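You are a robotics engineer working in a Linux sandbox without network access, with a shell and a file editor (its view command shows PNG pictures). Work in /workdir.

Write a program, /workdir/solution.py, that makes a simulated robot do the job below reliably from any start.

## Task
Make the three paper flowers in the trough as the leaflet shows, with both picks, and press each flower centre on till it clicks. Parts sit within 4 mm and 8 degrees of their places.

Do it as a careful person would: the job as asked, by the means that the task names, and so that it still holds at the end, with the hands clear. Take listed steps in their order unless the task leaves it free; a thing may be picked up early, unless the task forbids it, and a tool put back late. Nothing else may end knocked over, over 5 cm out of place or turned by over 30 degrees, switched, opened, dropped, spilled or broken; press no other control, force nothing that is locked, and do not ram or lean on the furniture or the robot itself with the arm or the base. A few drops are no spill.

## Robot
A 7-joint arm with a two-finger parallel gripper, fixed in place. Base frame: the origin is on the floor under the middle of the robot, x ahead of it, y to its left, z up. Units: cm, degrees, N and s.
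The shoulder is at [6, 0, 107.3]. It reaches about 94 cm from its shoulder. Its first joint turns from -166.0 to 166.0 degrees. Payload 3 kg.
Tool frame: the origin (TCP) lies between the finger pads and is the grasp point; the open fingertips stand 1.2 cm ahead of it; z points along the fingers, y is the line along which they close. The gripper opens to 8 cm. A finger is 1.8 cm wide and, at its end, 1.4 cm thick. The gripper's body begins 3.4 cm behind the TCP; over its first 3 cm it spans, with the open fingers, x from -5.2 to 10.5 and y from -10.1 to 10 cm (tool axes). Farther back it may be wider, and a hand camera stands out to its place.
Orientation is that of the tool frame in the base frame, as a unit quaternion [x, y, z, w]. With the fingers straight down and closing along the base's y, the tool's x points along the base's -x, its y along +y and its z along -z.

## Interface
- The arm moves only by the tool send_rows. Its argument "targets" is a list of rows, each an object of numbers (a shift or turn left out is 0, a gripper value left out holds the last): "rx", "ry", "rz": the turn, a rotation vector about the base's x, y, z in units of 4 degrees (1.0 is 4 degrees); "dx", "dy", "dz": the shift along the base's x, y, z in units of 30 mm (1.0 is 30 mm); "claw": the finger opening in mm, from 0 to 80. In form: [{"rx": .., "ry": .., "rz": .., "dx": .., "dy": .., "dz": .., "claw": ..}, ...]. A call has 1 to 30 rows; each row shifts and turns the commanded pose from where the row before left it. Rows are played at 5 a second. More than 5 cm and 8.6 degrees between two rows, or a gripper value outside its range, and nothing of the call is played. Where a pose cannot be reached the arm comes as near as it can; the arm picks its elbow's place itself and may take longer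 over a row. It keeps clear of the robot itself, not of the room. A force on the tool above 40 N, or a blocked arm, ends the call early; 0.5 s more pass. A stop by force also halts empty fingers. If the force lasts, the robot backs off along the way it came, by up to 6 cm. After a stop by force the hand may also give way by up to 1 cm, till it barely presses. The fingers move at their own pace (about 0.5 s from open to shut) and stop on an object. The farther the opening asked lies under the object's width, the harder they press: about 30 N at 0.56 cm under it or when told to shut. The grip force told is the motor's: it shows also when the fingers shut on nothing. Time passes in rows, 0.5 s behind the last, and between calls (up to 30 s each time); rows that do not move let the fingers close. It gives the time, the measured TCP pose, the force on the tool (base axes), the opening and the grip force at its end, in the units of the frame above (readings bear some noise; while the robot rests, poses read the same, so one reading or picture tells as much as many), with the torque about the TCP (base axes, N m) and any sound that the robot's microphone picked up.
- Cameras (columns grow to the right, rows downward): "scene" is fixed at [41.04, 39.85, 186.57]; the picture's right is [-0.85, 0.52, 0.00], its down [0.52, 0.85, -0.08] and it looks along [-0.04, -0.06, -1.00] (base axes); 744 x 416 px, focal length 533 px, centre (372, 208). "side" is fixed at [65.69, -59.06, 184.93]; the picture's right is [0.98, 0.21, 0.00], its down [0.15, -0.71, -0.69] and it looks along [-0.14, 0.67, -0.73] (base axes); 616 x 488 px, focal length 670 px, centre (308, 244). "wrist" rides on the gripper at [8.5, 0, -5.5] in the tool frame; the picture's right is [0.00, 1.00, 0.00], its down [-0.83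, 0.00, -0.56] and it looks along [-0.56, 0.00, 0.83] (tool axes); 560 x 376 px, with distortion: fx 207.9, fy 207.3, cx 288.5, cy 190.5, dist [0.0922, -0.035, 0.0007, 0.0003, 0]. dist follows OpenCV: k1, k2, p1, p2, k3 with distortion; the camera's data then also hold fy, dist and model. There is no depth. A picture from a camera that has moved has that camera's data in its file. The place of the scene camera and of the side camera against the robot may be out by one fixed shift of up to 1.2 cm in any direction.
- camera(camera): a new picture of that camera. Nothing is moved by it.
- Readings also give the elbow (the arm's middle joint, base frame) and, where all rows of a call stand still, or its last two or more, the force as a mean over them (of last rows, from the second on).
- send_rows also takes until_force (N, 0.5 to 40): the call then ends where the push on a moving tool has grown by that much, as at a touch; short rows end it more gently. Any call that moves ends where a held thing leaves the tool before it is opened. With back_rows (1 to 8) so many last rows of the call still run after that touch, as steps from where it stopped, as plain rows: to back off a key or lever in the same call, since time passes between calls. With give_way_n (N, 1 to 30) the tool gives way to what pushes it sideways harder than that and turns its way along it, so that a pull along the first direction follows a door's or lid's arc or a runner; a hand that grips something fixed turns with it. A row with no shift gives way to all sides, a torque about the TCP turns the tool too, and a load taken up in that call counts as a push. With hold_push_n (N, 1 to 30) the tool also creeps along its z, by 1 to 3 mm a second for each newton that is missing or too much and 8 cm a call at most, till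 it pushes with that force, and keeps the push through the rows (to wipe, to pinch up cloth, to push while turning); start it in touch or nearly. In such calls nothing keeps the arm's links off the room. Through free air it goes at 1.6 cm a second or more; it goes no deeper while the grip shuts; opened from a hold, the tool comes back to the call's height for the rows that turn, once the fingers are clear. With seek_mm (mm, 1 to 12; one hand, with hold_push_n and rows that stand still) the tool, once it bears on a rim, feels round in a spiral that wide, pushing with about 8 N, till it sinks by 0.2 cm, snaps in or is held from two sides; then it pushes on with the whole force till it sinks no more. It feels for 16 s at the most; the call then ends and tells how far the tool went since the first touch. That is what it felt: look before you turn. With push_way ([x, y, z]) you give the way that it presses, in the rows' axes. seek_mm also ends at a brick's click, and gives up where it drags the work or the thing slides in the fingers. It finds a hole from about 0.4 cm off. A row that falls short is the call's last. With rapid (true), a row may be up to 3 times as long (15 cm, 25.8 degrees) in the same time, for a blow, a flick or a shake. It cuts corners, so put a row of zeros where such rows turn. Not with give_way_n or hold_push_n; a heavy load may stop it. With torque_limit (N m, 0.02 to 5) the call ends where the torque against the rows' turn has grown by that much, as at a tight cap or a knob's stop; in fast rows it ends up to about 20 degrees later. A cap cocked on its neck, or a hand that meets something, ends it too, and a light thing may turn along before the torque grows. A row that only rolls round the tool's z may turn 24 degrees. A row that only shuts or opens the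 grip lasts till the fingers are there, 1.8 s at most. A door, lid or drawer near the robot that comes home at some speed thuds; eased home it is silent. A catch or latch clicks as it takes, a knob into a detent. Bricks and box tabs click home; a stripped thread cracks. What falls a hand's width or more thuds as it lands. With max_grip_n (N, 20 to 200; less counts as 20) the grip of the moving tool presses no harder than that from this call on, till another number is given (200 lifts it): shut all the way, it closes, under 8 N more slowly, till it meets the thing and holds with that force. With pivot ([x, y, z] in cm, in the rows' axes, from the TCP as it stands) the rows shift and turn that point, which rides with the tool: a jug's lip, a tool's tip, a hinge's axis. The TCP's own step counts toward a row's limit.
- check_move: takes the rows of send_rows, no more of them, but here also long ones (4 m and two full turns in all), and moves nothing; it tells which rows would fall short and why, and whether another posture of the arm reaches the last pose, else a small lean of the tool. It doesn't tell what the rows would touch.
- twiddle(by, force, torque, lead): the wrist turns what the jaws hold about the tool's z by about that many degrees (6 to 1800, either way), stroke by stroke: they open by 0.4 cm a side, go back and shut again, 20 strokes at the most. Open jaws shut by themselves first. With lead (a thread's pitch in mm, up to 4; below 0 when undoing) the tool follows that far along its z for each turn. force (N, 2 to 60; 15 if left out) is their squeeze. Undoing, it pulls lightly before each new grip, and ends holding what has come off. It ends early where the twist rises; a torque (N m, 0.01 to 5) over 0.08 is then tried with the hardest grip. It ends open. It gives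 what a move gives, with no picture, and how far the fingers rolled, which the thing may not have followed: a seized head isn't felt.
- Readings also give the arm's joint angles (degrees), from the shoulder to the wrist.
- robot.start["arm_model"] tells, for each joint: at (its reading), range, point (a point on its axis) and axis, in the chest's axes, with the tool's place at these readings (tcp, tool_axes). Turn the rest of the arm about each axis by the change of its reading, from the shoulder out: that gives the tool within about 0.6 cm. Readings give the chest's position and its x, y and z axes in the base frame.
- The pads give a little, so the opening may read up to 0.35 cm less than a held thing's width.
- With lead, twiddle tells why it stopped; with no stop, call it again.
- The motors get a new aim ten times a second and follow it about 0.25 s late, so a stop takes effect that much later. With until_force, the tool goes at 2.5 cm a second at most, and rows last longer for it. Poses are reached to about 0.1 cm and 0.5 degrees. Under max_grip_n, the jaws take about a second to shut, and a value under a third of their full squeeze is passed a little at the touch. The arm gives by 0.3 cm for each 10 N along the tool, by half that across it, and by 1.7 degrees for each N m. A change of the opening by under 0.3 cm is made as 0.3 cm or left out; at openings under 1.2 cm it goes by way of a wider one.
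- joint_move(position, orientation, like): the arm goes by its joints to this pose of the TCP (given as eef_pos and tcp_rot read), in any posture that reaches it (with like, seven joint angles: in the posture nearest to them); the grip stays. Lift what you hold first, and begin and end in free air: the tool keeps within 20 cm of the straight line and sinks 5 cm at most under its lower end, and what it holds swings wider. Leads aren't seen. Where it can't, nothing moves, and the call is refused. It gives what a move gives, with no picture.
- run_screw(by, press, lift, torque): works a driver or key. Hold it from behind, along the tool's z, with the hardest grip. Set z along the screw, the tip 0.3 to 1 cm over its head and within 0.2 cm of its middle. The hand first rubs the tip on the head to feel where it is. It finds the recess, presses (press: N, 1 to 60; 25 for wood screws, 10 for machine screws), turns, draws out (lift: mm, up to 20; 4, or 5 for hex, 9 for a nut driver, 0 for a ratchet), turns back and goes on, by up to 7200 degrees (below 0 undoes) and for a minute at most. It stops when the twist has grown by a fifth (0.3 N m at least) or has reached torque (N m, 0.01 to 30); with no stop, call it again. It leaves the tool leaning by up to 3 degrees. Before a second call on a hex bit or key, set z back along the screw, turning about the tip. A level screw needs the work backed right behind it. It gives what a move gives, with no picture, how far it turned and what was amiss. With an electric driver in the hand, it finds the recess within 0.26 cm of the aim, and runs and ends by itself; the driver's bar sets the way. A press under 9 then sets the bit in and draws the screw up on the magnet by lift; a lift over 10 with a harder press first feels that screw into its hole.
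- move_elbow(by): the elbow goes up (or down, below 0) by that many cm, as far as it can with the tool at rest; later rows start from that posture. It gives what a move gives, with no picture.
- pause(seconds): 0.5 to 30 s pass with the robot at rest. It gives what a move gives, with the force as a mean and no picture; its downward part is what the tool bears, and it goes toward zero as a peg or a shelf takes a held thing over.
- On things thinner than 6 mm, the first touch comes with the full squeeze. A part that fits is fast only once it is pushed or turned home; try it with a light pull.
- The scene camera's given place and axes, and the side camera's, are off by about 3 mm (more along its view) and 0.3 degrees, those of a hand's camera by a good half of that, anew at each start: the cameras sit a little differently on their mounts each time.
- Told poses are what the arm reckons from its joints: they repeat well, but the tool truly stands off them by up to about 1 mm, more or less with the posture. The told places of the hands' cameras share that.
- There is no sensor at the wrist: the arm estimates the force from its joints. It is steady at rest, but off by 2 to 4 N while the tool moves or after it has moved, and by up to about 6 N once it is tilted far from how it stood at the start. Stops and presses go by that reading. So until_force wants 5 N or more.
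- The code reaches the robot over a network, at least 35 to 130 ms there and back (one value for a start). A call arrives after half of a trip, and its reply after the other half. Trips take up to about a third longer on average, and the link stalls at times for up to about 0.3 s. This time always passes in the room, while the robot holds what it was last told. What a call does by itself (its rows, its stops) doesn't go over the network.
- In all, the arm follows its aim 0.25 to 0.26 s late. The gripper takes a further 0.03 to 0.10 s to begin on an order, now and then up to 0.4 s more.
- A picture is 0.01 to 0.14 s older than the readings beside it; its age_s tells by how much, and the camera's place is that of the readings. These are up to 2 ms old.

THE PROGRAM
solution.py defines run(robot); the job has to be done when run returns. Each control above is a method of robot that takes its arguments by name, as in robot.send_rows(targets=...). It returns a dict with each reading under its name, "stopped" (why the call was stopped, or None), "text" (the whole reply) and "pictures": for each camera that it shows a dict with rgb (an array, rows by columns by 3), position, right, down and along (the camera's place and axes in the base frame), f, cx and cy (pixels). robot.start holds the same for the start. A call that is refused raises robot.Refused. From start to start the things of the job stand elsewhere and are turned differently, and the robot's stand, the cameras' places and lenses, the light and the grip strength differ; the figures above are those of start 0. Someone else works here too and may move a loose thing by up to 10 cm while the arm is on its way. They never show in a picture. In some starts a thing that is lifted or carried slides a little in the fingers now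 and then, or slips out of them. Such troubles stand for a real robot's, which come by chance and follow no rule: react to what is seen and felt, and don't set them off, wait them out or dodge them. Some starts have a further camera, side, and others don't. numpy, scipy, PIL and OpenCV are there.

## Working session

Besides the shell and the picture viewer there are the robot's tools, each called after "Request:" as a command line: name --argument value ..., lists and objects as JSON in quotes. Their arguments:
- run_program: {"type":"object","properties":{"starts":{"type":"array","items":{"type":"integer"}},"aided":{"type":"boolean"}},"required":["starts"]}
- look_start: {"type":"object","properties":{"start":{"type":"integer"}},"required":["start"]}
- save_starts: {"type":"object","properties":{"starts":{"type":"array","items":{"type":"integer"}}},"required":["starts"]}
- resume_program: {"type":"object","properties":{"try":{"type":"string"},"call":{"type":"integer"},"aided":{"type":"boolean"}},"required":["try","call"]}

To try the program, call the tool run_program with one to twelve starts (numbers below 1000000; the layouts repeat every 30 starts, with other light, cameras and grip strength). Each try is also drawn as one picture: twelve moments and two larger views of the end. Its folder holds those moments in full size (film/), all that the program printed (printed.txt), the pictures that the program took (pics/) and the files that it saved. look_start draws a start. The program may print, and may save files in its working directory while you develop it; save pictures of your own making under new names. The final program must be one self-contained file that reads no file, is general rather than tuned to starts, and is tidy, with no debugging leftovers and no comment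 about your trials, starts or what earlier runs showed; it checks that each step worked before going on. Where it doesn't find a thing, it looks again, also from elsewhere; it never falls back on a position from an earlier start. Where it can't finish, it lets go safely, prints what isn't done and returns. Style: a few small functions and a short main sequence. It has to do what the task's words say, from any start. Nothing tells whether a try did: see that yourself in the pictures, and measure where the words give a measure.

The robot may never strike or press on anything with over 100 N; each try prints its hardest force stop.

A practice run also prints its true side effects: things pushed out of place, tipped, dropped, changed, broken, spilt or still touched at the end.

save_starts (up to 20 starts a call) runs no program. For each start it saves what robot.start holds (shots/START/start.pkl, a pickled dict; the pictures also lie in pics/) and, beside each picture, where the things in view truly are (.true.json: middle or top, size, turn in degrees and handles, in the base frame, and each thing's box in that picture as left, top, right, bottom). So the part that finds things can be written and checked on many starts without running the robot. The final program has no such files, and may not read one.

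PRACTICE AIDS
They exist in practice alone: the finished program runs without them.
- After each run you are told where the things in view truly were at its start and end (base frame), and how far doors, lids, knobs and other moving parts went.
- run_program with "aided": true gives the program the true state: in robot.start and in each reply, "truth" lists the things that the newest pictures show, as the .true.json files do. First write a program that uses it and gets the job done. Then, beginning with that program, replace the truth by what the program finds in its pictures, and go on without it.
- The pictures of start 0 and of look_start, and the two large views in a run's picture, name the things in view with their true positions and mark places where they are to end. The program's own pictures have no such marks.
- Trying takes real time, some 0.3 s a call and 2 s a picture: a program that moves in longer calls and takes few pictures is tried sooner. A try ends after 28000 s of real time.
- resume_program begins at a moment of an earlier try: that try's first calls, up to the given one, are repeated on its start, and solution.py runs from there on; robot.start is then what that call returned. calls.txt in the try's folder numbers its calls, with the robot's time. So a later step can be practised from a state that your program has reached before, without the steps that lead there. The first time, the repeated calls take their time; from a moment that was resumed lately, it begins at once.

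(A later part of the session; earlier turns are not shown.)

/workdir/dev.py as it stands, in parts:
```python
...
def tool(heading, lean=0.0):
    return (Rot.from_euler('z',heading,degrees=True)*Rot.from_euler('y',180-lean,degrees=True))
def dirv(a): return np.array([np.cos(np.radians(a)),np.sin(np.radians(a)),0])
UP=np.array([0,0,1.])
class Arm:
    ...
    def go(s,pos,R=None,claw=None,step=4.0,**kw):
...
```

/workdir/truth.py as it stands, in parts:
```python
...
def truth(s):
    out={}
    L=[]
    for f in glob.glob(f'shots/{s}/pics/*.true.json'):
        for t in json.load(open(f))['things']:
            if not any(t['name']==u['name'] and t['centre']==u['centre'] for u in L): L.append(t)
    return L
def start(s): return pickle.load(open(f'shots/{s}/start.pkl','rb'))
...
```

```bash
cd /workdir; ls; cat cam.py dev.py truth.py sheet.py; ls runs; ls shots/0 shots/0/pics
```

```text
__pycache__
cam.py
dev.py
pics
runs
sheet.py
shots
solution.py
start0
t1.py
tmp
truth.py
import json,cv2,numpy as np
def load(f):
    p=json.load(open(f.replace('.png','.json')))
    p={k:(np.array(v) if isinstance(v,list) else v) for k,v in p.items()}
    p['rgb']=cv2.imread(f)[...,::-1].copy();return p
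def KD(p):
    return np.array([[p['f'],0,p['cx']],[0,p.get('fy',p['f']),p['cy']],[0,0,1]]),np.array(p.get('dist',np.zeros(5)),float)
def axes(p): return np.array([p['right'],p['down'],p['along']])
def rays(p,uv):
    K,D=KD(p);uv=np.asarray(uv,float).reshape(-1,1,2)
    n=cv2.undistortPointsIter(uv,K,D,None,None,(3,30,1e-9)).reshape(-1,2)
    return np.c_[n,np.ones(len(n))]@axes(p)
def proj(p,X):
    X=np.asarray(X,float);c=(X-p['position'])@axes(p).T
    x=c[...,0]/c[...,2];y=c[...,1]/c[...,2];K,D=KD(p);r2=x*x+y*y
    k=1+D[0]*r2+D[1]*r2*r2
    xd=x*k+2*D[2]*x*y+D[3]*(r2+2*x*x);yd=y*k+D[2]*(r2+2*y*y)+2*D[3]*x*y
    return np.stack([K[0,0]*xd+K[0,2],K[1,1]*yd+K[1,2]],-1)
def tri(obs):
    A=np.zeros((3,3));b=np.zeros(3)
    for p,uv in obs:
        d=rays(p,uv)[0];d/=np.linalg.norm(d);M=np.eye(3)-np.outer(d,d);A+=M;b+=M@p['position']
    return np.linalg.solve(A,b)
def onz(p,uv,z):
    d=rays(p,uv);return p['position']+d*((z-p['position'][2])/d[:,2])[:,None]
def warp(p,o,ex,ey,xr,yr,res):
    xs=np.arange(xr[0],xr[1],res);ys=np.arange(yr[1],yr[0],-res)
    X=np.array(o)+xs[None,:,None]*np.array(ex)+ys[:,None,None]*np.array(ey)
    uv=proj(p,X).astype(np.float32)
    return cv2.remap(p['rgb'],uv[...,0],uv[...,1],cv2.INTER_CUBIC)
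def grid(im,xr,yr,res,step=0.5):
    im=np.ascontiguousarray(im[...,::-1]).copy();o=im.copy()
    for x in np.arange(np.ceil(xr[0]/step)*step,xr[1],step):
        u=int(round((x-xr[0])/res));cv2.line(o,(u,0),(u,im.shape[0]),(255,255,255) if abs(x-round(x))<1e-6 else (0,0,0),1)
    for y in np.arange(np.ceil(yr[0]/step)*step,yr[1],step):
        u=int(round((yr[1]-y)/res));cv2.line(o,(0,u),(im.shape[1],u),(255,255,255) if abs(y-round(y))<1e-6 else (0,0,0),1)
    im=cv2.addWeighted(im,.75,o,.25,0)
    for x in np.arange(np.ceil(xr[0]),xr[1]): cv2.putText(im,'%d'%x,(int((x-xr[0])/res)+2,12),0,.4,(0,0,255),1)
    for y in np.arange(np.ceil(yr[0]),yr[1]): cv2.putText(im,'%d'%y,(2,int((yr[1]-y)/res)-2),0,.4,(0,0,255),1)
    return im
def dirv(a): return np.array([np.cos(np.radians(a)),np.sin(np.radians(a)),0])
UP=np.array([0,0,1.])
import numpy as np, os, time
from scipy.spatial.transform import Rotation as Rot
def tool(heading, lean=0.0):
    return (Rot.from_euler('z',heading,degrees=True)*Rot.from_euler('y',180-lean,degrees=True))
def dirv(a): return np.array([np.cos(np.radians(a)),np.sin(np.radians(a)),0])
UP=np.array([0,0,1.])
class Arm:
    def __init__(s,robot):
        s.robot=robot;s.st=robot.start;s.sync()
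    def sync(s): s.p=np.array(s.st['eef_pos']);s.R=Rot.from_quat(s.st['tcp_rot'])
    @property
    def pos(s): return np.array(s.st['eef_pos'])
    def rows(s,L,**kw):
        r=s.st=s.robot.send_rows(targets=L,**kw)
        if r['stopped']: s.sync()
        s.extra=[l[:150] for l in r['text'].split('\n') if not l.startswith(('clock','eef','tcp','contact','torque','finger_gap','gripper_f','joint','elbow','chest','mean'))]
        return r
    def go(s,pos,R=None,claw=None,step=4.0,**kw):
        R=s.R if R is None else R;pos=np.array(pos,float)
        if not kw.pop('mid',0):
            def hd(R,p):
                y=R.as_matrix()[:,1];h=np.degrees(np.arctan2(y[1],y[0]))-90;r=np.degrees(np.arctan2(p[1],p[0]-6))
                return (h-r+135)%360-135+r
            h0,h1=hd(s.R,s.p),hd(R,pos)
            if abs(h1-h0)>150: s.go((s.p+pos)/2,tool((h0+h1)/2),mid=1)
        d=pos-s.p;w=np.degrees((R*s.R.inv()).as_rotvec())
        n=int(max(1,np.ceil(np.linalg.norm(d)/step),np.ceil(np.linalg.norm(w)/8)))
        row=dict(dx=d[0]/n/3,dy=d[1]/n/3,dz=d[2]/n/3,rx=w[0]/n/4,ry=w[1]/n/4,rz=w[2]/n/4)
        if claw is not None: row['claw']=claw
        s.p,s.R=pos,R
        r=s.rows([row]*n,**kw)
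        e=np.degrees((Rot.from_quat(r['tcp_rot'])*R.inv()).as_rotvec())
        if pos[2]<95 or s.extra: print('->',np.round(pos,2),'err',np.round(s.pos-pos,2),e.round(1),'F',r['contact_force'],'gap',r['finger_gap'],r['gripper_force'],s.extra or '')
        return r
    def claw(s,c,**kw):
        r=s.rows([dict(claw=c)],**kw);print('claw',c,r['finger_gap'],r['gripper_force'],r['contact_force'],s.extra or '')
    def truth(s,name,near=None,cam='wrist'):
        r=s.robot.camera(camera=cam)
        L=[t for t in r.get('truth',[]) if name in t['name']]
        if near is not None: L.sort(key=lambda t:np.linalg.norm(np.array(t['centre'][:2])-near[:2]))
        for t in L[:1]: print('   ',t['name'],t['centre'],t['yaw'],t['tilt'],t['foot_top_z'])
        return L[0] if L else None
import json,glob,pickle,numpy as np
def truth(s):
    out={}
    L=[]
    for f in glob.glob(f'shots/{s}/pics/*.true.json'):
        for t in json.load(open(f))['things']:
            if not any(t['name']==u['name'] and t['centre']==u['centre'] for u in L): L.append(t)
    return L
def start(s): return pickle.load(open(f'shots/{s}/start.pkl','rb'))
if __name__=='__main__':
  for s in range(30):
    L=truth(s); st=start(s)
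    tr=[t for t in L if t['name']=='flower trough'][0]
    ls=[t for t in L if t['name']=='long stem']
    print(s,'eef',st['eef_pos'],st['chest position'],'trough',tr['centre'],tr['yaw'],tr['size'],'long',[(t['centre'],t['yaw']) for t in ls],'centres',[(t['centre'],t['tilt']) for t in L if t['name']=='flower centre'], len(L), set(t['name'] for t in L)-{'flower trough','short stem','long stem','medium stem','leaf pair','large petal ring','small petal ring','heart pick','butterfly pick','flower centre'})
import sys,cv2,numpy as np
def sheet(files,out,cols=3,scale=1.0,labels=True):
    ims=[cv2.imread(f) if isinstance(f,str) else f for f in files]
    ims=[cv2.resize(i,None,fx=scale,fy=scale,interpolation=cv2.INTER_CUBIC if scale>1 else cv2.INTER_AREA) for i in ims]
    h=max(i.shape[0] for i in ims);w=max(i.shape[1] for i in ims)
    rows=(len(ims)+cols-1)//cols
    S=np.zeros((rows*h,cols*w,3),np.uint8)
    for k,i in enumerate(ims):
        r,c=divmod(k,cols);S[r*h:r*h+i.shape[0],c*w:c*w+i.shape[1]]=i
        if labels: cv2.putText(S,str(k) if labels is True else str(labels[k]),(c*w+4,r*h+16),0,0.55,(0,0,255),2)
    cv2.imwrite(out,S)
if __name__=='__main__':
    sheet(sys.argv[4:],sys.argv[1],int(sys.argv[2]),float(sys.argv[3]))
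003_start1
004_start0
005_start0
006_start0
007_start0
008_start0
009_start0
010_start0
010_start2
010_start5
011_start0
011_start2
011_start4
012_start0
shots/0:
pics
start.pkl

shots/0/pics:
000_scene.json
000_scene.png
000_scene.true.json
000_side.json
000_side.png
000_side.true.json
000_wrist.json
000_wrist.png
000_wrist.true.json
```

```bash
cd /workdir; cat solution.py; python3 -c "
from truth import *
import json
for t in truth(0): print(t)
" | cut -c1-400
```

```text
import sys; sys.path.insert(0,'/workdir')
from dev import *
def run(robot):
    robot.start=robot.send_rows(targets=[dict(dx=0)])
    a=Arm(robot)
    p=np.array([59.8,3,0]);s=np.array([48.8,24.95,0]);top=87.4
    a.go(p+UP*96,tool(0),claw=35);a.go(p+UP*77.0);a.claw(0,max_grip_n=40);a.go(p+UP*96)
    a.go(s+UP*96,tool(60));a.go(s+UP*(top+1.5+.3));a.truth('centre',s)
    a.go(s+UP*(top+1.5-.6),step=.2)
    for i in range(9):
        a.go(a.p-UP*.2,step=.2);a.truth('centre',s)
    a.claw(25);a.go(s+UP*96);a.truth('centre',s);a.truth('trough');a.truth('small',s);a.truth('large',s)
{'name': 'flower trough', 'centre': [50.8, 32.3, 77.4], 'size': [23.4, 8.0, 4.9], 'yaw': -110.0, 'tilt': 0, 'foot_top_z': [75.0, 79.9], 'box': [199, 274, 282, 321]}
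{'name': 'short stem', 'centre': [77.1, 15.6, 79.9], 'size': [0.9, 0.9, 8.8], 'yaw': -45.0, 'tilt': 0, 'foot_top_z': [75.5, 84.3], 'box': [188, 341, 198, 368]}
{'name': 'leaf pair', 'centre': [26.1, 41.4, 76.7], 'size': [5.7, 1.5, 0.9], 'yaw': -56.0, 'tilt': 0, 'foot_top_z': [76.3, 77.2], 'box': [256, 224, 276, 236]}
{'name': 'large petal ring', 'centre': [32.8, 59.7, 76.9], 'size': [5.6, 5.2, 1.1], 'yaw': -46.0, 'tilt': 0, 'foot_top_z': [76.3, 77.4], 'box': [334, 244, 358, 262]}
{'name': 'small petal ring', 'centre': [32.2, 47.3, 76.8], 'size': [4.0, 3.7, 1.0], 'yaw': -46.0, 'tilt': 0, 'foot_top_z': [76.3, 77.3], 'box': [284, 244, 301, 257]}
{'name': 'long stem', 'centre': [81.7, 11.0, 81.4], 'size': [0.9, 0.9, 11.8], 'yaw': -45.0, 'tilt': 0, 'foot_top_z': [75.5, 87.3], 'box': [175, 347, 188, 379]}
{'name': 'leaf pair', 'centre': [20.2, 47.5, 76.7], 'size': [5.7, 1.5, 0.9], 'yaw': -41.0, 'tilt': 0, 'foot_top_z': [76.3, 77.2], 'box': [285, 202, 304, 218]}
{'name': 'large petal ring', 'centre': [26.9, 65.8, 76.9], 'size': [5.6, 5.4, 1.1], 'yaw': -46.0, 'tilt': 0, 'foot_top_z': [76.3, 77.4], 'box': [366, 225, 393, 244]}
{'name': 'small petal ring', 'centre': [26.3, 53.4, 76.8], 'size': [4.0, 4.0, 1.0], 'yaw': -46.0, 'tilt': 0, 'foot_top_z': [76.3, 77.3], 'box': [312, 226, 331, 239]}
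{'name': 'medium stem', 'centre': [72.6, 20.2, 80.6], 'size': [0.9, 0.9, 10.3], 'yaw': -45.0, 'tilt': 0, 'foot_top_z': [75.5, 85.8], 'box': [198, 334, 209, 368]}
{'name': 'leaf pair', 'centre': [14.3, 53.7, 76.7], 'size': [5.7, 1.5, 0.9], 'yaw': -26.0, 'tilt': 0, 'foot_top_z': [76.3, 77.2], 'box': [320, 173, 337, 197]}
{'name': 'large petal ring', 'centre': [38.8, 53.5, 76.9], 'size': [5.4, 5.5, 1.1], 'yaw': -46.0, 'tilt': 0, 'foot_top_z': [76.3, 77.4], 'box': [307, 261, 329, 275]}
{'name': 'small petal ring', 'centre': [20.5, 59.5, 76.8], 'size': [3.9, 3.9, 1.0], 'yaw': -46.0, 'tilt': 0, 'foot_top_z': [76.3, 77.3], 'box': [345, 204, 365, 219]}
{'name': 'heart pick', 'centre': [73.3, 6.8, 78.3], 'size': [2.6, 0.3, 5.7], 'yaw': -45.0, 'tilt': 0, 'foot_top_z': [75.5, 81.2], 'box': [159, 334, 169, 351]}
{'name': 'butterfly pick', 'centre': [68.0, 12.1, 78.3], 'size': [2.8, 0.3, 5.7], 'yaw': -45.0, 'tilt': 0, 'foot_top_z': [75.5, 81.2], 'box': [171, 326, 181, 344]}
{'name': 'flower centre', 'centre': [59.8, 3.0, 76.3], 'size': [1.6, 1.6, 1.6], 'yaw': 115.0, 'tilt': 0, 'foot_top_z': [75.5, 77.1]}
```

View /workdir/start0/pics/000_scene.png

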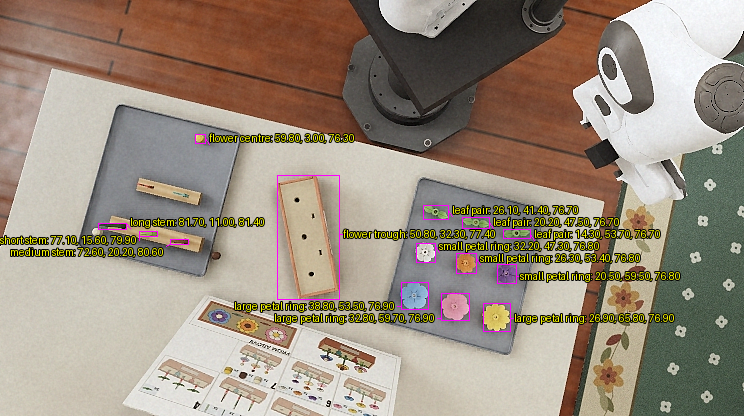

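```bash
cd /workdir; python3 sheet.py tmp/a.png 3 0.8 shots/{0,1,2,3,4,5,6,7,8,9,10,11}/pics/000_scene.png;  python3 sheet.py tmp/b.png 3 1.0 runs/005_start0/pics/{027,030,033,036,038,044,046,052,054,059,062,067}_wrist.png; ls runs/005_start0/pics
```

```text
000_scene.json
000_scene.png
000_side.json
000_side.png
000_wrist.json
000_wrist.png
004_wrist.json
004_wrist.png
006_wrist.json
006_wrist.png
008_wrist.json
008_wrist.png
010_wrist.json
010_wrist.png
013_wrist.json
013_wrist.png
015_wrist.json
015_wrist.png
017_wrist.json
017_wrist.png
019_wrist.json
019_wrist.png
022_wrist.json
022_wrist.png
024_wrist.json
024_wrist.png
027_wrist.json
027_wrist.png
030_wrist.json
030_wrist.png
033_wrist.json
033_wrist.png
036_wrist.json
036_wrist.png
038_wrist.json
038_wrist.png
042_wrist.json
042_wrist.png
044_wrist.json
044_wrist.png
046_wrist.json
046_wrist.png
050_wrist.json
050_wrist.png
052_wrist.json
052_wrist.png
054_wrist.json
054_wrist.png
059_wrist.json
059_wrist.png
062_wrist.json
062_wrist.png
064_wrist.json
064_wrist.png
067_wrist.json
067_wrist.png
070_wrist.json
070_wrist.png
```

View /workdir/tmp/a.png

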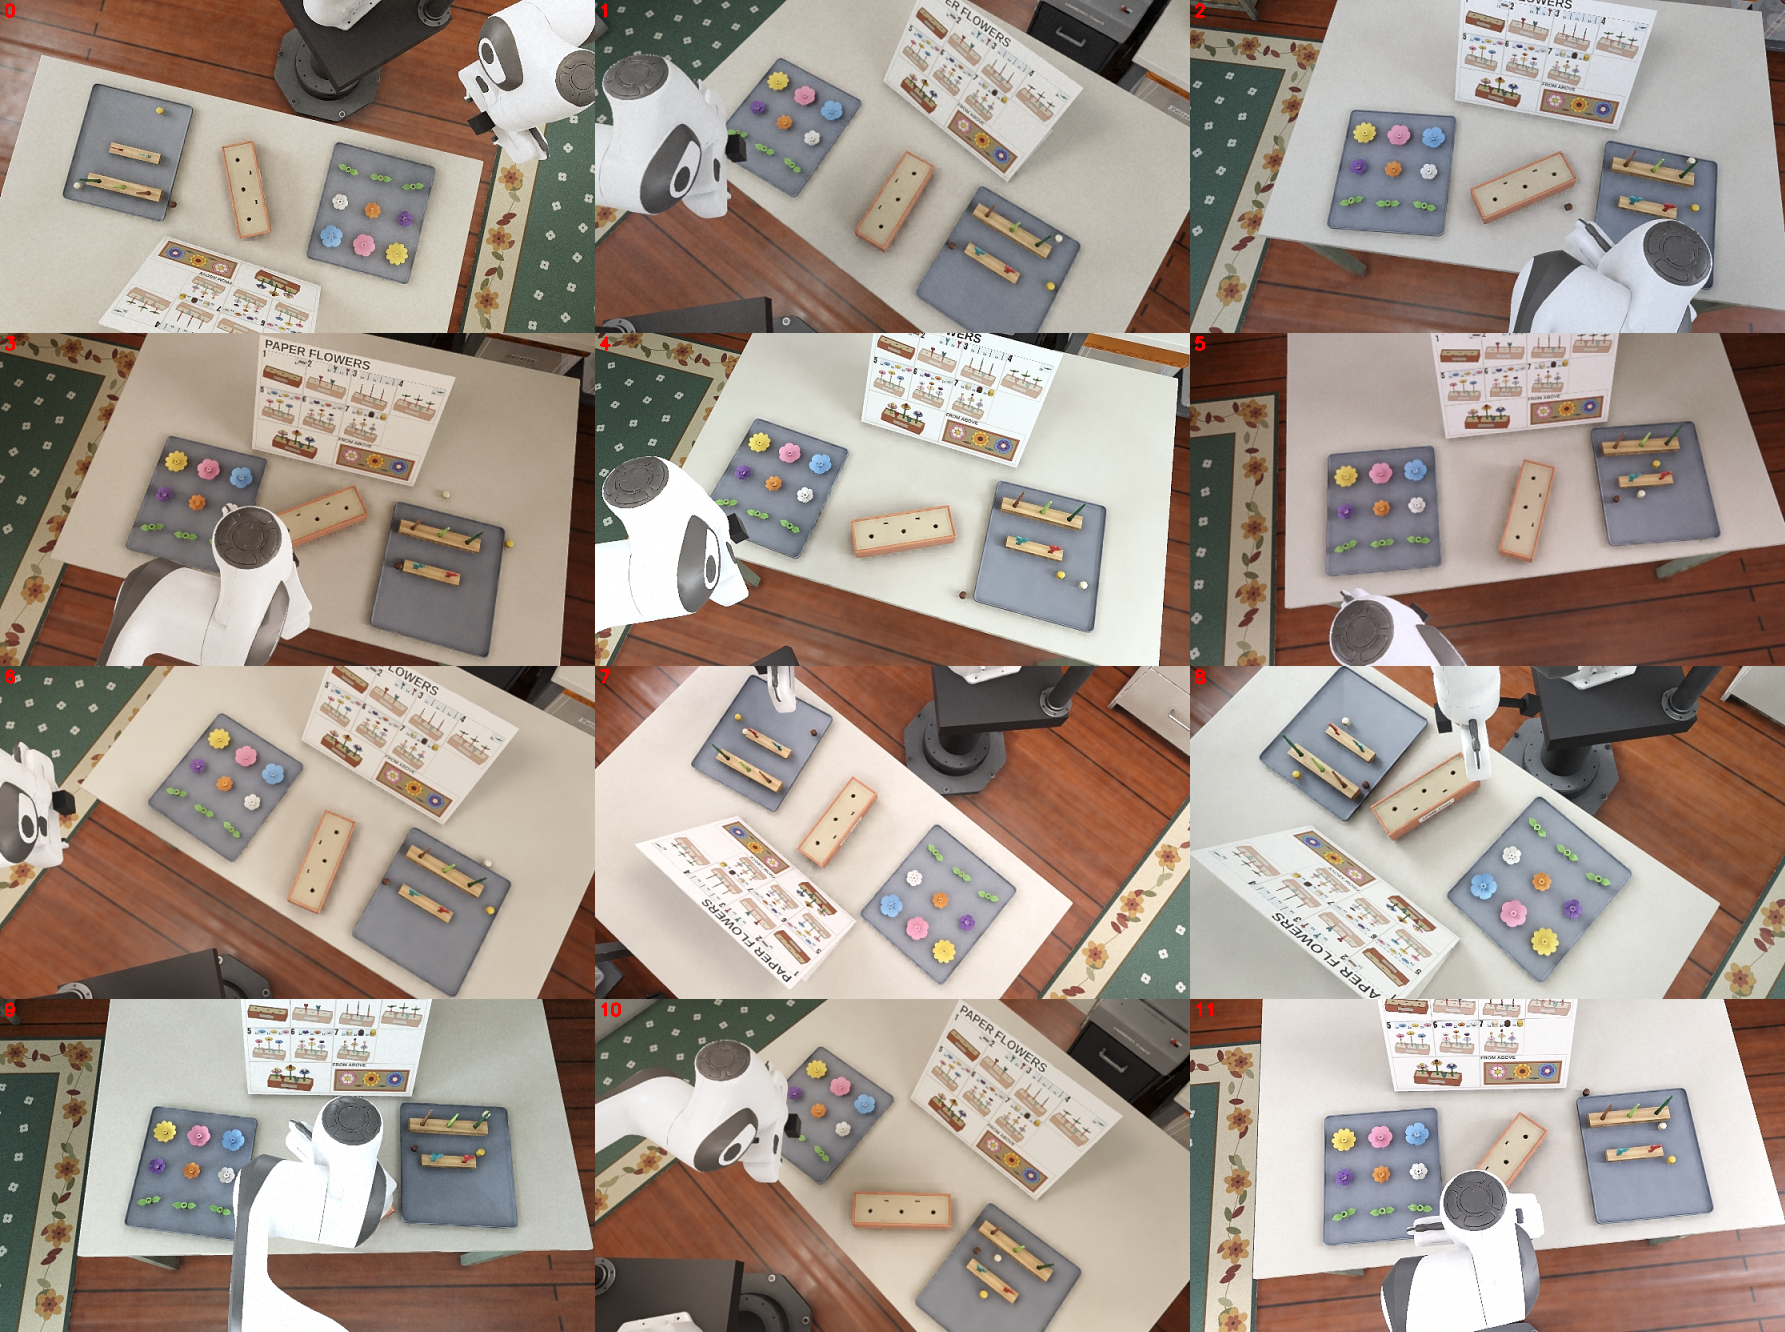

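View /workdir/tmp/b.png

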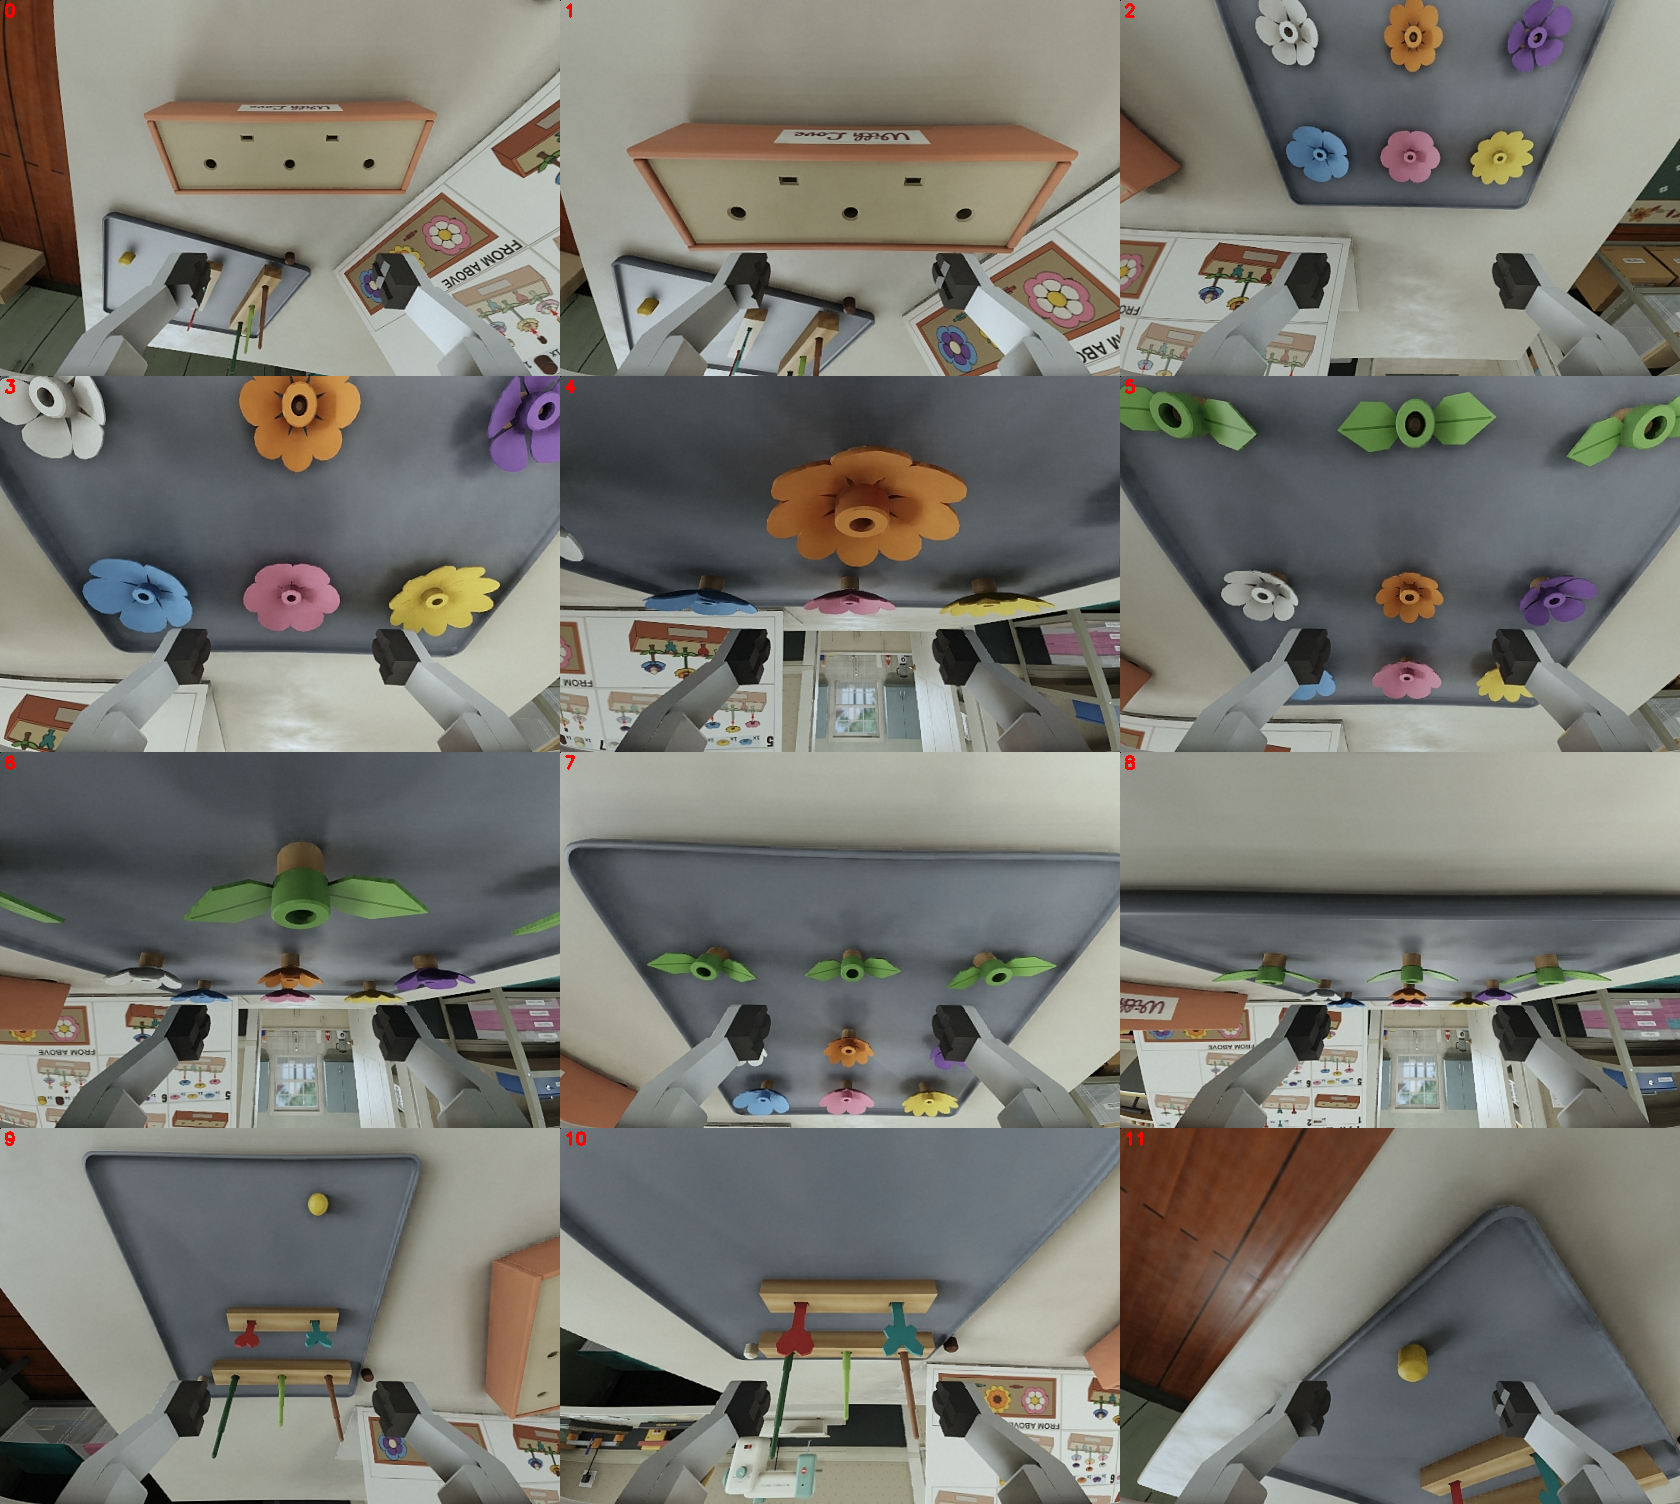

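```bash
cd /workdir; cat > tmp/m.py <<'E'
import sys; sys.path.insert(0,'/workdir')
from truth import *; from cam import *
from scipy.spatial.transform import Rotation as Rot
np.set_printoptions(precision=2,suppress=True,linewidth=200)
for s in range(0,30):
    st=start(s);p=st['pictures']['wrist'];R=Rot.from_quat(st['tcp_rot']).as_matrix()
    c=st['pictures']['scene'];a=np.array(c['along']);o=np.array(c['position']);w=o+a*(75-o[2])/a[2]
    tr=[t for t in truth(s) if t['name']=='flower trough'][0]
    print(s,R.T@(np.array(p['position'])-st['eef_pos']),R.T@p['along'],p['rgb'].shape[:2],round(p['f']),c['rgb'].shape[:2],round(c['f']),o.round(),w[:2].round(),tr['centre'][:2],np.round(st['eef_pos']),np.round(st['joint angles']))
print(start(0)['arm_model']); print({k:v for k,v in start(0)['pictures']['wrist'].items() if k!='rgb'})
E
python3 tmp/m.py
```

```text
0 [ 8.46 -0.   -5.48] [-0.56 -0.    0.83] (376, 560) 208 (416, 744) 533 [ 41.  40. 187.] [37. 33.] [50.8, 32.3] [  2.  46. 104.] [ 50. -17.  44. 136.  14.  57.  84.]
1 [ 8.53 -0.03 -5.48] [-0.56  0.    0.83] (376, 560) 208 (416, 744) 572 [ 43.   7. 182.] [49. 48.] [48.9, 38.6] [ 19.  39. 110.] [ 71. -24.   0. 140.   0.  64.  71.]
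2 [ 8.54 -0.01 -5.48] [-0.56  0.    0.83] (376, 560) 208 (416, 744) 572 [ 18.  16. 178.] [44. 50.] [46.2, 40.2] [ 39.  12. 104.] [ 28. -33.  -7. 155.  -4.  58.  24.]
3 [ 8.49  0.01 -5.45] [-0.56 -0.    0.83] (376, 560) 208 (416, 744) 572 [ 35.  17. 184.] [53. 48.] [53.8, 40.3] [ 36.  29. 109.] [ 43. -24.   1. 140.   0.  64.  43.]
4 [ 8.47  0.02 -5.49] [-0.56  0.    0.83] (376, 560) 208 (416, 744) 572 [ 33.   2. 180.] [54. 41.] [51.1, 31.4] [ 18.  34. 106.] [ 70. -33.   0. 151.   0.  61.  70.]
5 [ 8.49  0.   -5.5 ] [-0.56  0.    0.83] (376, 560) 208 (416, 744) 572 [ 16.  30. 183.] [44. 52.] [46.4, 41.6] [  9.  41. 104.] [ 72. -22.  13. 146.   6.  55.  81.]
6 [ 8.54  0.03 -5.49] [-0.56 -0.    0.83] (376, 560) 208 (416, 744) 572 [ 35.  16. 184.] [42. 45.] [45.9, 35.0] [ -2.  49. 103.] [ 36. -12.  61. 131.  12.  55.  90.]
7 [ 8.53 -0.02 -5.49] [-0.56  0.    0.83] (376, 560) 208 (416, 744) 515 [ 33.  69. 183.] [31. 50.] [45.6, 47.0] [ 51.  20. 101.] [ 23.  -5.   0. 134.   0.  51.  24.]
8 [ 8.51 -0.01 -5.49] [-0.56  0.    0.83] (376, 560) 208 (416, 744) 572 [ 37.  69. 174.] [33. 42.] [46.5, 32.7] [ 35.  33. 105.] [ 50. -16.  -2. 140.  -0.  56.  49.]
9 [ 8.51 -0.01 -5.48] [-0.56 -0.    0.83] (376, 560) 208 (416, 744) 572 [ 25.  16. 183.] [50. 40.] [56.1, 28.0] [ 44.  27. 105.] [ 34. -12.   1. 135.   0.  57.  35.]
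10 [ 8.47  0.01 -5.46] [-0.56 -0.    0.83] (376, 560) 208 (416, 744) 528 [ 55.  12. 179.] [55. 46.] [56.4, 33.7] [ 32.  42. 102.] [ 57.  -5.   2. 132.   0.  53.  58.]
11 [ 8.53 -0.01 -5.48] [-0.56  0.    0.83] (376, 560) 208 (416, 744) 572 [ 34.   4. 179.] [62.  1.] [62.1, -2.7] [ 44.   4. 102.] [  6. -26.  -0. 154.   0.  52.   6.]
12 [ 8.52 -0.01 -5.48] [-0.56 -0.    0.83] (376, 560) 208 (416, 744) 572 [ -0.  31. 215.] [42. 45.] [43.8, 37.0] [ 22.  39. 109.] [ 67. -22.   1. 139.   0.  63.  68.]
13 [ 8.47  0.   -5.47] [-0.56 -0.    0.83] (376, 560) 208 (416, 744) 572 [ 32.   4. 179.] [47. 41.] [48.9, 39.6] [ 21.  47. 110.] [ 72. -11.   0. 127.   0.  65.  72.]
14 [ 8.5  -0.03 -5.49] [-0.56  0.    0.83] (376, 560) 208 (416, 744) 572 [ 32.  34. 182.] [48. 47.] [51.9, 45.1] [ 41.  14. 101.] [ 22. -26.   0. 154.   0.  52.  22.]
15 [ 8.46 -0.02 -5.46] [-0.56 -0.    0.83] (376, 560) 208 (416, 744) 572 [ 34.  19. 181.] [52. 38.] [53.4, 32.9] [  9.  51. 109.] [ 71.  -7.  15. 124.   2.  63.  85.]
16 [ 8.52 -0.02 -5.46] [-0.56  0.    0.83] (376, 560) 208 (416, 744) 572 [ 18.   7. 176.] [41. 51.] [38.4, 32.1] [ 44.  26. 102.] [ 34. -12.   0. 140.   0.  52.  34.]
17 [ 8.49 -0.04 -5.46] [-0.56 -0.    0.83] (376, 560) 208 (416, 744) 572 [ 31.  22. 176.] [52. 54.] [49.1, 50.6] [ 18.  43. 110.] [ 74. -19.   1. 135.   0.  64.  74.]
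18 [ 8.5  -0.05 -5.48] [-0.56  0.    0.83] (376, 560) 208 (416, 744) 542 [ 58.  54. 188.] [40. 44.] [46.7, 42.1] [ 50.  20. 108.] [ 23. -11.   2. 129.   0.  62.  24.]
19 [ 8.51 -0.07 -5.49] [-0.56 -0.    0.83] (376, 560) 208 (416, 744) 572 [ 30.  20. 184.] [56. 41.] [58.3, 39.9] [  9.  43. 102.] [ 72. -17.  14. 145.   5.  52.  82.]
20 [ 8.5   0.02 -5.51] [-0.56  0.    0.83] (376, 560) 208 (416, 744) 572 [ 35.  20. 185.] [53. 44.] [50.7, 39.9] [ 36.  32. 108.] [ 45. -18.   2. 137.   1.  61.  46.]
21 [ 8.46  0.01 -5.46] [-0.56 -0.    0.83] (376, 560) 208 (416, 744) 433 [ 63.  34. 184.] [41. 30.] [49.0, 37.5] [ 40.   8. 107.] [ 13. -35.   0. 152.   0.  63.  14.]
22 [ 8.46 -0.03 -5.49] [-0.56  0.    0.83] (376, 560) 208 (416, 744) 572 [ 20.  26. 183.] [38. 44.] [47.6, 36.0] [ 37.  35. 108.] [ 48. -15.   0. 134.   0.  61.  49.]
23 [ 8.47 -0.01 -5.47] [-0.56 -0.    0.83] (376, 560) 208 (416, 744) 572 [ 30.  17. 184.] [52. 38.] [55.7, 35.9] [ 19.  51. 111.] [ 75.  -6.   1. 118.   0.  67.  75.]
24 [ 8.51  0.04 -5.49] [-0.56  0.    0.83] (376, 560) 208 (416, 744) 479 [ 59.   8. 178.] [59. 47.] [60.8, 48.8] [ 36.  32. 110.] [ 47. -20.   0. 136.   0.  64.  47.]
25 [ 8.47  0.   -5.49] [-0.56 -0.    0.83] (376, 560) 208 (416, 744) 572 [ 44.  26. 180.] [56. 50.] [60.6, 45.5] [ 36.  32. 106.] [ 47. -18.   0. 140.   0.  57.  47.]
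26 [ 8.46 -0.02 -5.48] [-0.56  0.    0.83] (376, 560) 208 (416, 744) 572 [ 36.  27. 180.] [52. 47.] [59.1, 41.0] [ 42.  31. 109.] [ 39. -14.   2. 131.   0.  63.  41.]
27 [ 8.54  0.04 -5.48] [-0.56 -0.    0.83] (376, 560) 208 (416, 744) 572 [ 40.  28. 185.] [48. 37.] [52.9, 36.3] [  2.  46. 102.] [ 50. -16.  43. 139.  14.  54.  84.]
28 [ 8.47  0.03 -5.5 ] [-0.56 -0.    0.83] (376, 560) 208 (416, 744) 572 [ 36.  12. 180.] [54. 31.] [56.7, 24.8] [ 40.  18. 101.] [ 26. -24.   1. 153.   0.  51.  27.]
29 [ 8.5  -0.02 -5.5 ] [-0.56 -0.    0.83] (376, 560) 208 (416, 744) 559 [ 23.  19. 176.] [60. 39.] [64.3, 34.3] [ 55.  -5. 104.] [ 16.  -7. -22. 131.  -3.  55.  -3.]
{'at': [49.58, -16.88, 43.64, 136.44, 13.97, 56.7, 84.14], 'range': [[-164.0, 164.0], [-99.0, 99.0], [-164.0, 164.0], [6.0, 174.0], [-164.0, 164.0], [-33.0, 179.0], [-209.0, 119.0]], 'point': [[6.0, 0.0, 0.0], [6.0, 0.0, 0.0], [0.05, -6.98, 30.24], [-0.58, 1.06, 31.97], [1.11, 37.57, 17.6], [1.11, 37.57, 17.6], [1.98, 46.33, 6.9]], 'axis': [[0.0, 0.0, 1.0], [-0.7613, 0.6484, 0.0], [-0.1882, -0.221, 0.9569], [-0.9791, -0.0336, -0.2003], [0.0837, 0.8318, -0.5487], [-0.9949, 0.1011, 0.0015], [-0.0015, 0.0006, -1.0]], 'slides': [False, False, False, False, False, False, False], 'tcp': [1.97, 46.34, -3.1], 'tool_axes': [[-1.0, -0.001, 0.0015], [-0.001, 1.0, 0.0006], [-0.0015, 0.0006, -1.0]]}
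{'position': array([ -6.48,  46.31, 109.71]), 'right': array([-0.,  1., -0.]), 'down': array([0.83, 0.  , 0.56]), 'along': array([ 0.56, -0.  , -0.83]), 'f': 207.9, 'cx': 288.5, 'cy': 190.5, 'fy': 207.3, 'dist': array([ 0.09, -0.04,  0.  ,  0.  ,  0.  ]), 'model': 'radial', 'age_s': 0.116}
```

```bash
cd /workdir; cat > solution.py <<'E'
import sys; sys.path.insert(0,'/workdir')
from dev import *
import json
def radial(p): return np.degrees(np.arctan2(p[1],p[0]-6))
def near(h,r,per): return h+np.round((r-h)/per)*per
def lean_for(p,h):
    for L in range(0,45,3):
        z=tool(h,L).as_matrix()[:,2];w=p-20.7*z-np.array([6,0,107.3]);u=dirv(radial(p));u=u-z*(u@z);u/=np.linalg.norm(u)
        if np.linalg.norm(w-8.8*u)<70.5: return L
    return 45
def run(robot):
    c=robot.start['pictures']['scene'];w=c['position']+c['along']*(75-c['position'][2])/c['along'][2]
    r=radial(w);p=np.array([6,0,112])+38*dirv(r)
    robot.start=robot.joint_move(position=list(p),orientation=list(tool(r).as_quat()),like=[r,-30,0,140,0,65,r])
    print(robot.start['text'][:700])
    a=Arm(robot);log=[]
    T=robot.camera(camera='scene')['truth']
    def shot(tag):
        r=robot.camera(camera='wrist');pic=r['pictures']['wrist']
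        log.append(dict(tag=tag,pos=list(pic['position']),eef=a.st['eef_pos'],rot=a.st['tcp_rot'],gap=a.st['finger_gap'],q=a.st['joint angles']))
        return r['truth']
    T+=shot('park')
    def get(n):
        L=[]
        for t in T:
            if n in t['name'] and not any(t['centre']==u['centre'] for u in L): L.append(t)
        return L
    def look(tag,q,h,claw=80):
        q=np.array(q,float);a.go(q,tool(h,lean_for(q,h)),claw=claw);return shot(tag)
    t=get('trough')[0];p=np.array(t['centre'])*[1,1,0];h=near(t['yaw']+90,radial(p)+30,180)
    look('trough',p+UP*100,h);look('trough',p+UP*90,h)
    a.go(p+UP*100)
    fw=near(get('heart')[0]['yaw']+90,radial(p),180)
    p=np.array(get('heart')[0]['centre'])/2+np.array(get('butterfly')[0]['centre'])/2;p[2]=100
    T+=look('right',p-dirv(fw)*8,fw);T+=look('right',p+dirv(fw)*5,fw)
    for n in ('heart','butterfly'):
        p=np.array(get(n)[0]['centre']);p[2]=85;look(n,p,fw,50)
    a.go(a.p+UP*8)
    for n in ('long','short','medium'):
        p=np.array(get(n)[0]['centre']);p[2]=90;look(n,p,fw,50)
    a.go(a.p+UP*8)
    for t in get('centre'):
        p=np.array(t['centre']);p[2]=98;a.go(p,tool(fw,lean_for(p,fw)));p[2]=86;look('centre',p,fw,40);a.go(a.p+UP*12)
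    p=np.mean([t['centre'] for t in get('ring')+get('leaf')],0);p[2]=100
    look('left',p-dirv(fw)*5,fw)
    for t in get('large')+get('small')+get('leaf')[:1]:
        p=np.array(t['centre']);p[2]=81;look(t['name'],p,fw,80)
    json.dump(dict(log=log,truth=T),open('log.json','w'),default=lambda o:o.tolist())
E
sed -i 's/if pos\[2\]<95 or s.extra: print/if s.extra: print/' dev.py
```

```text
(no output)
```

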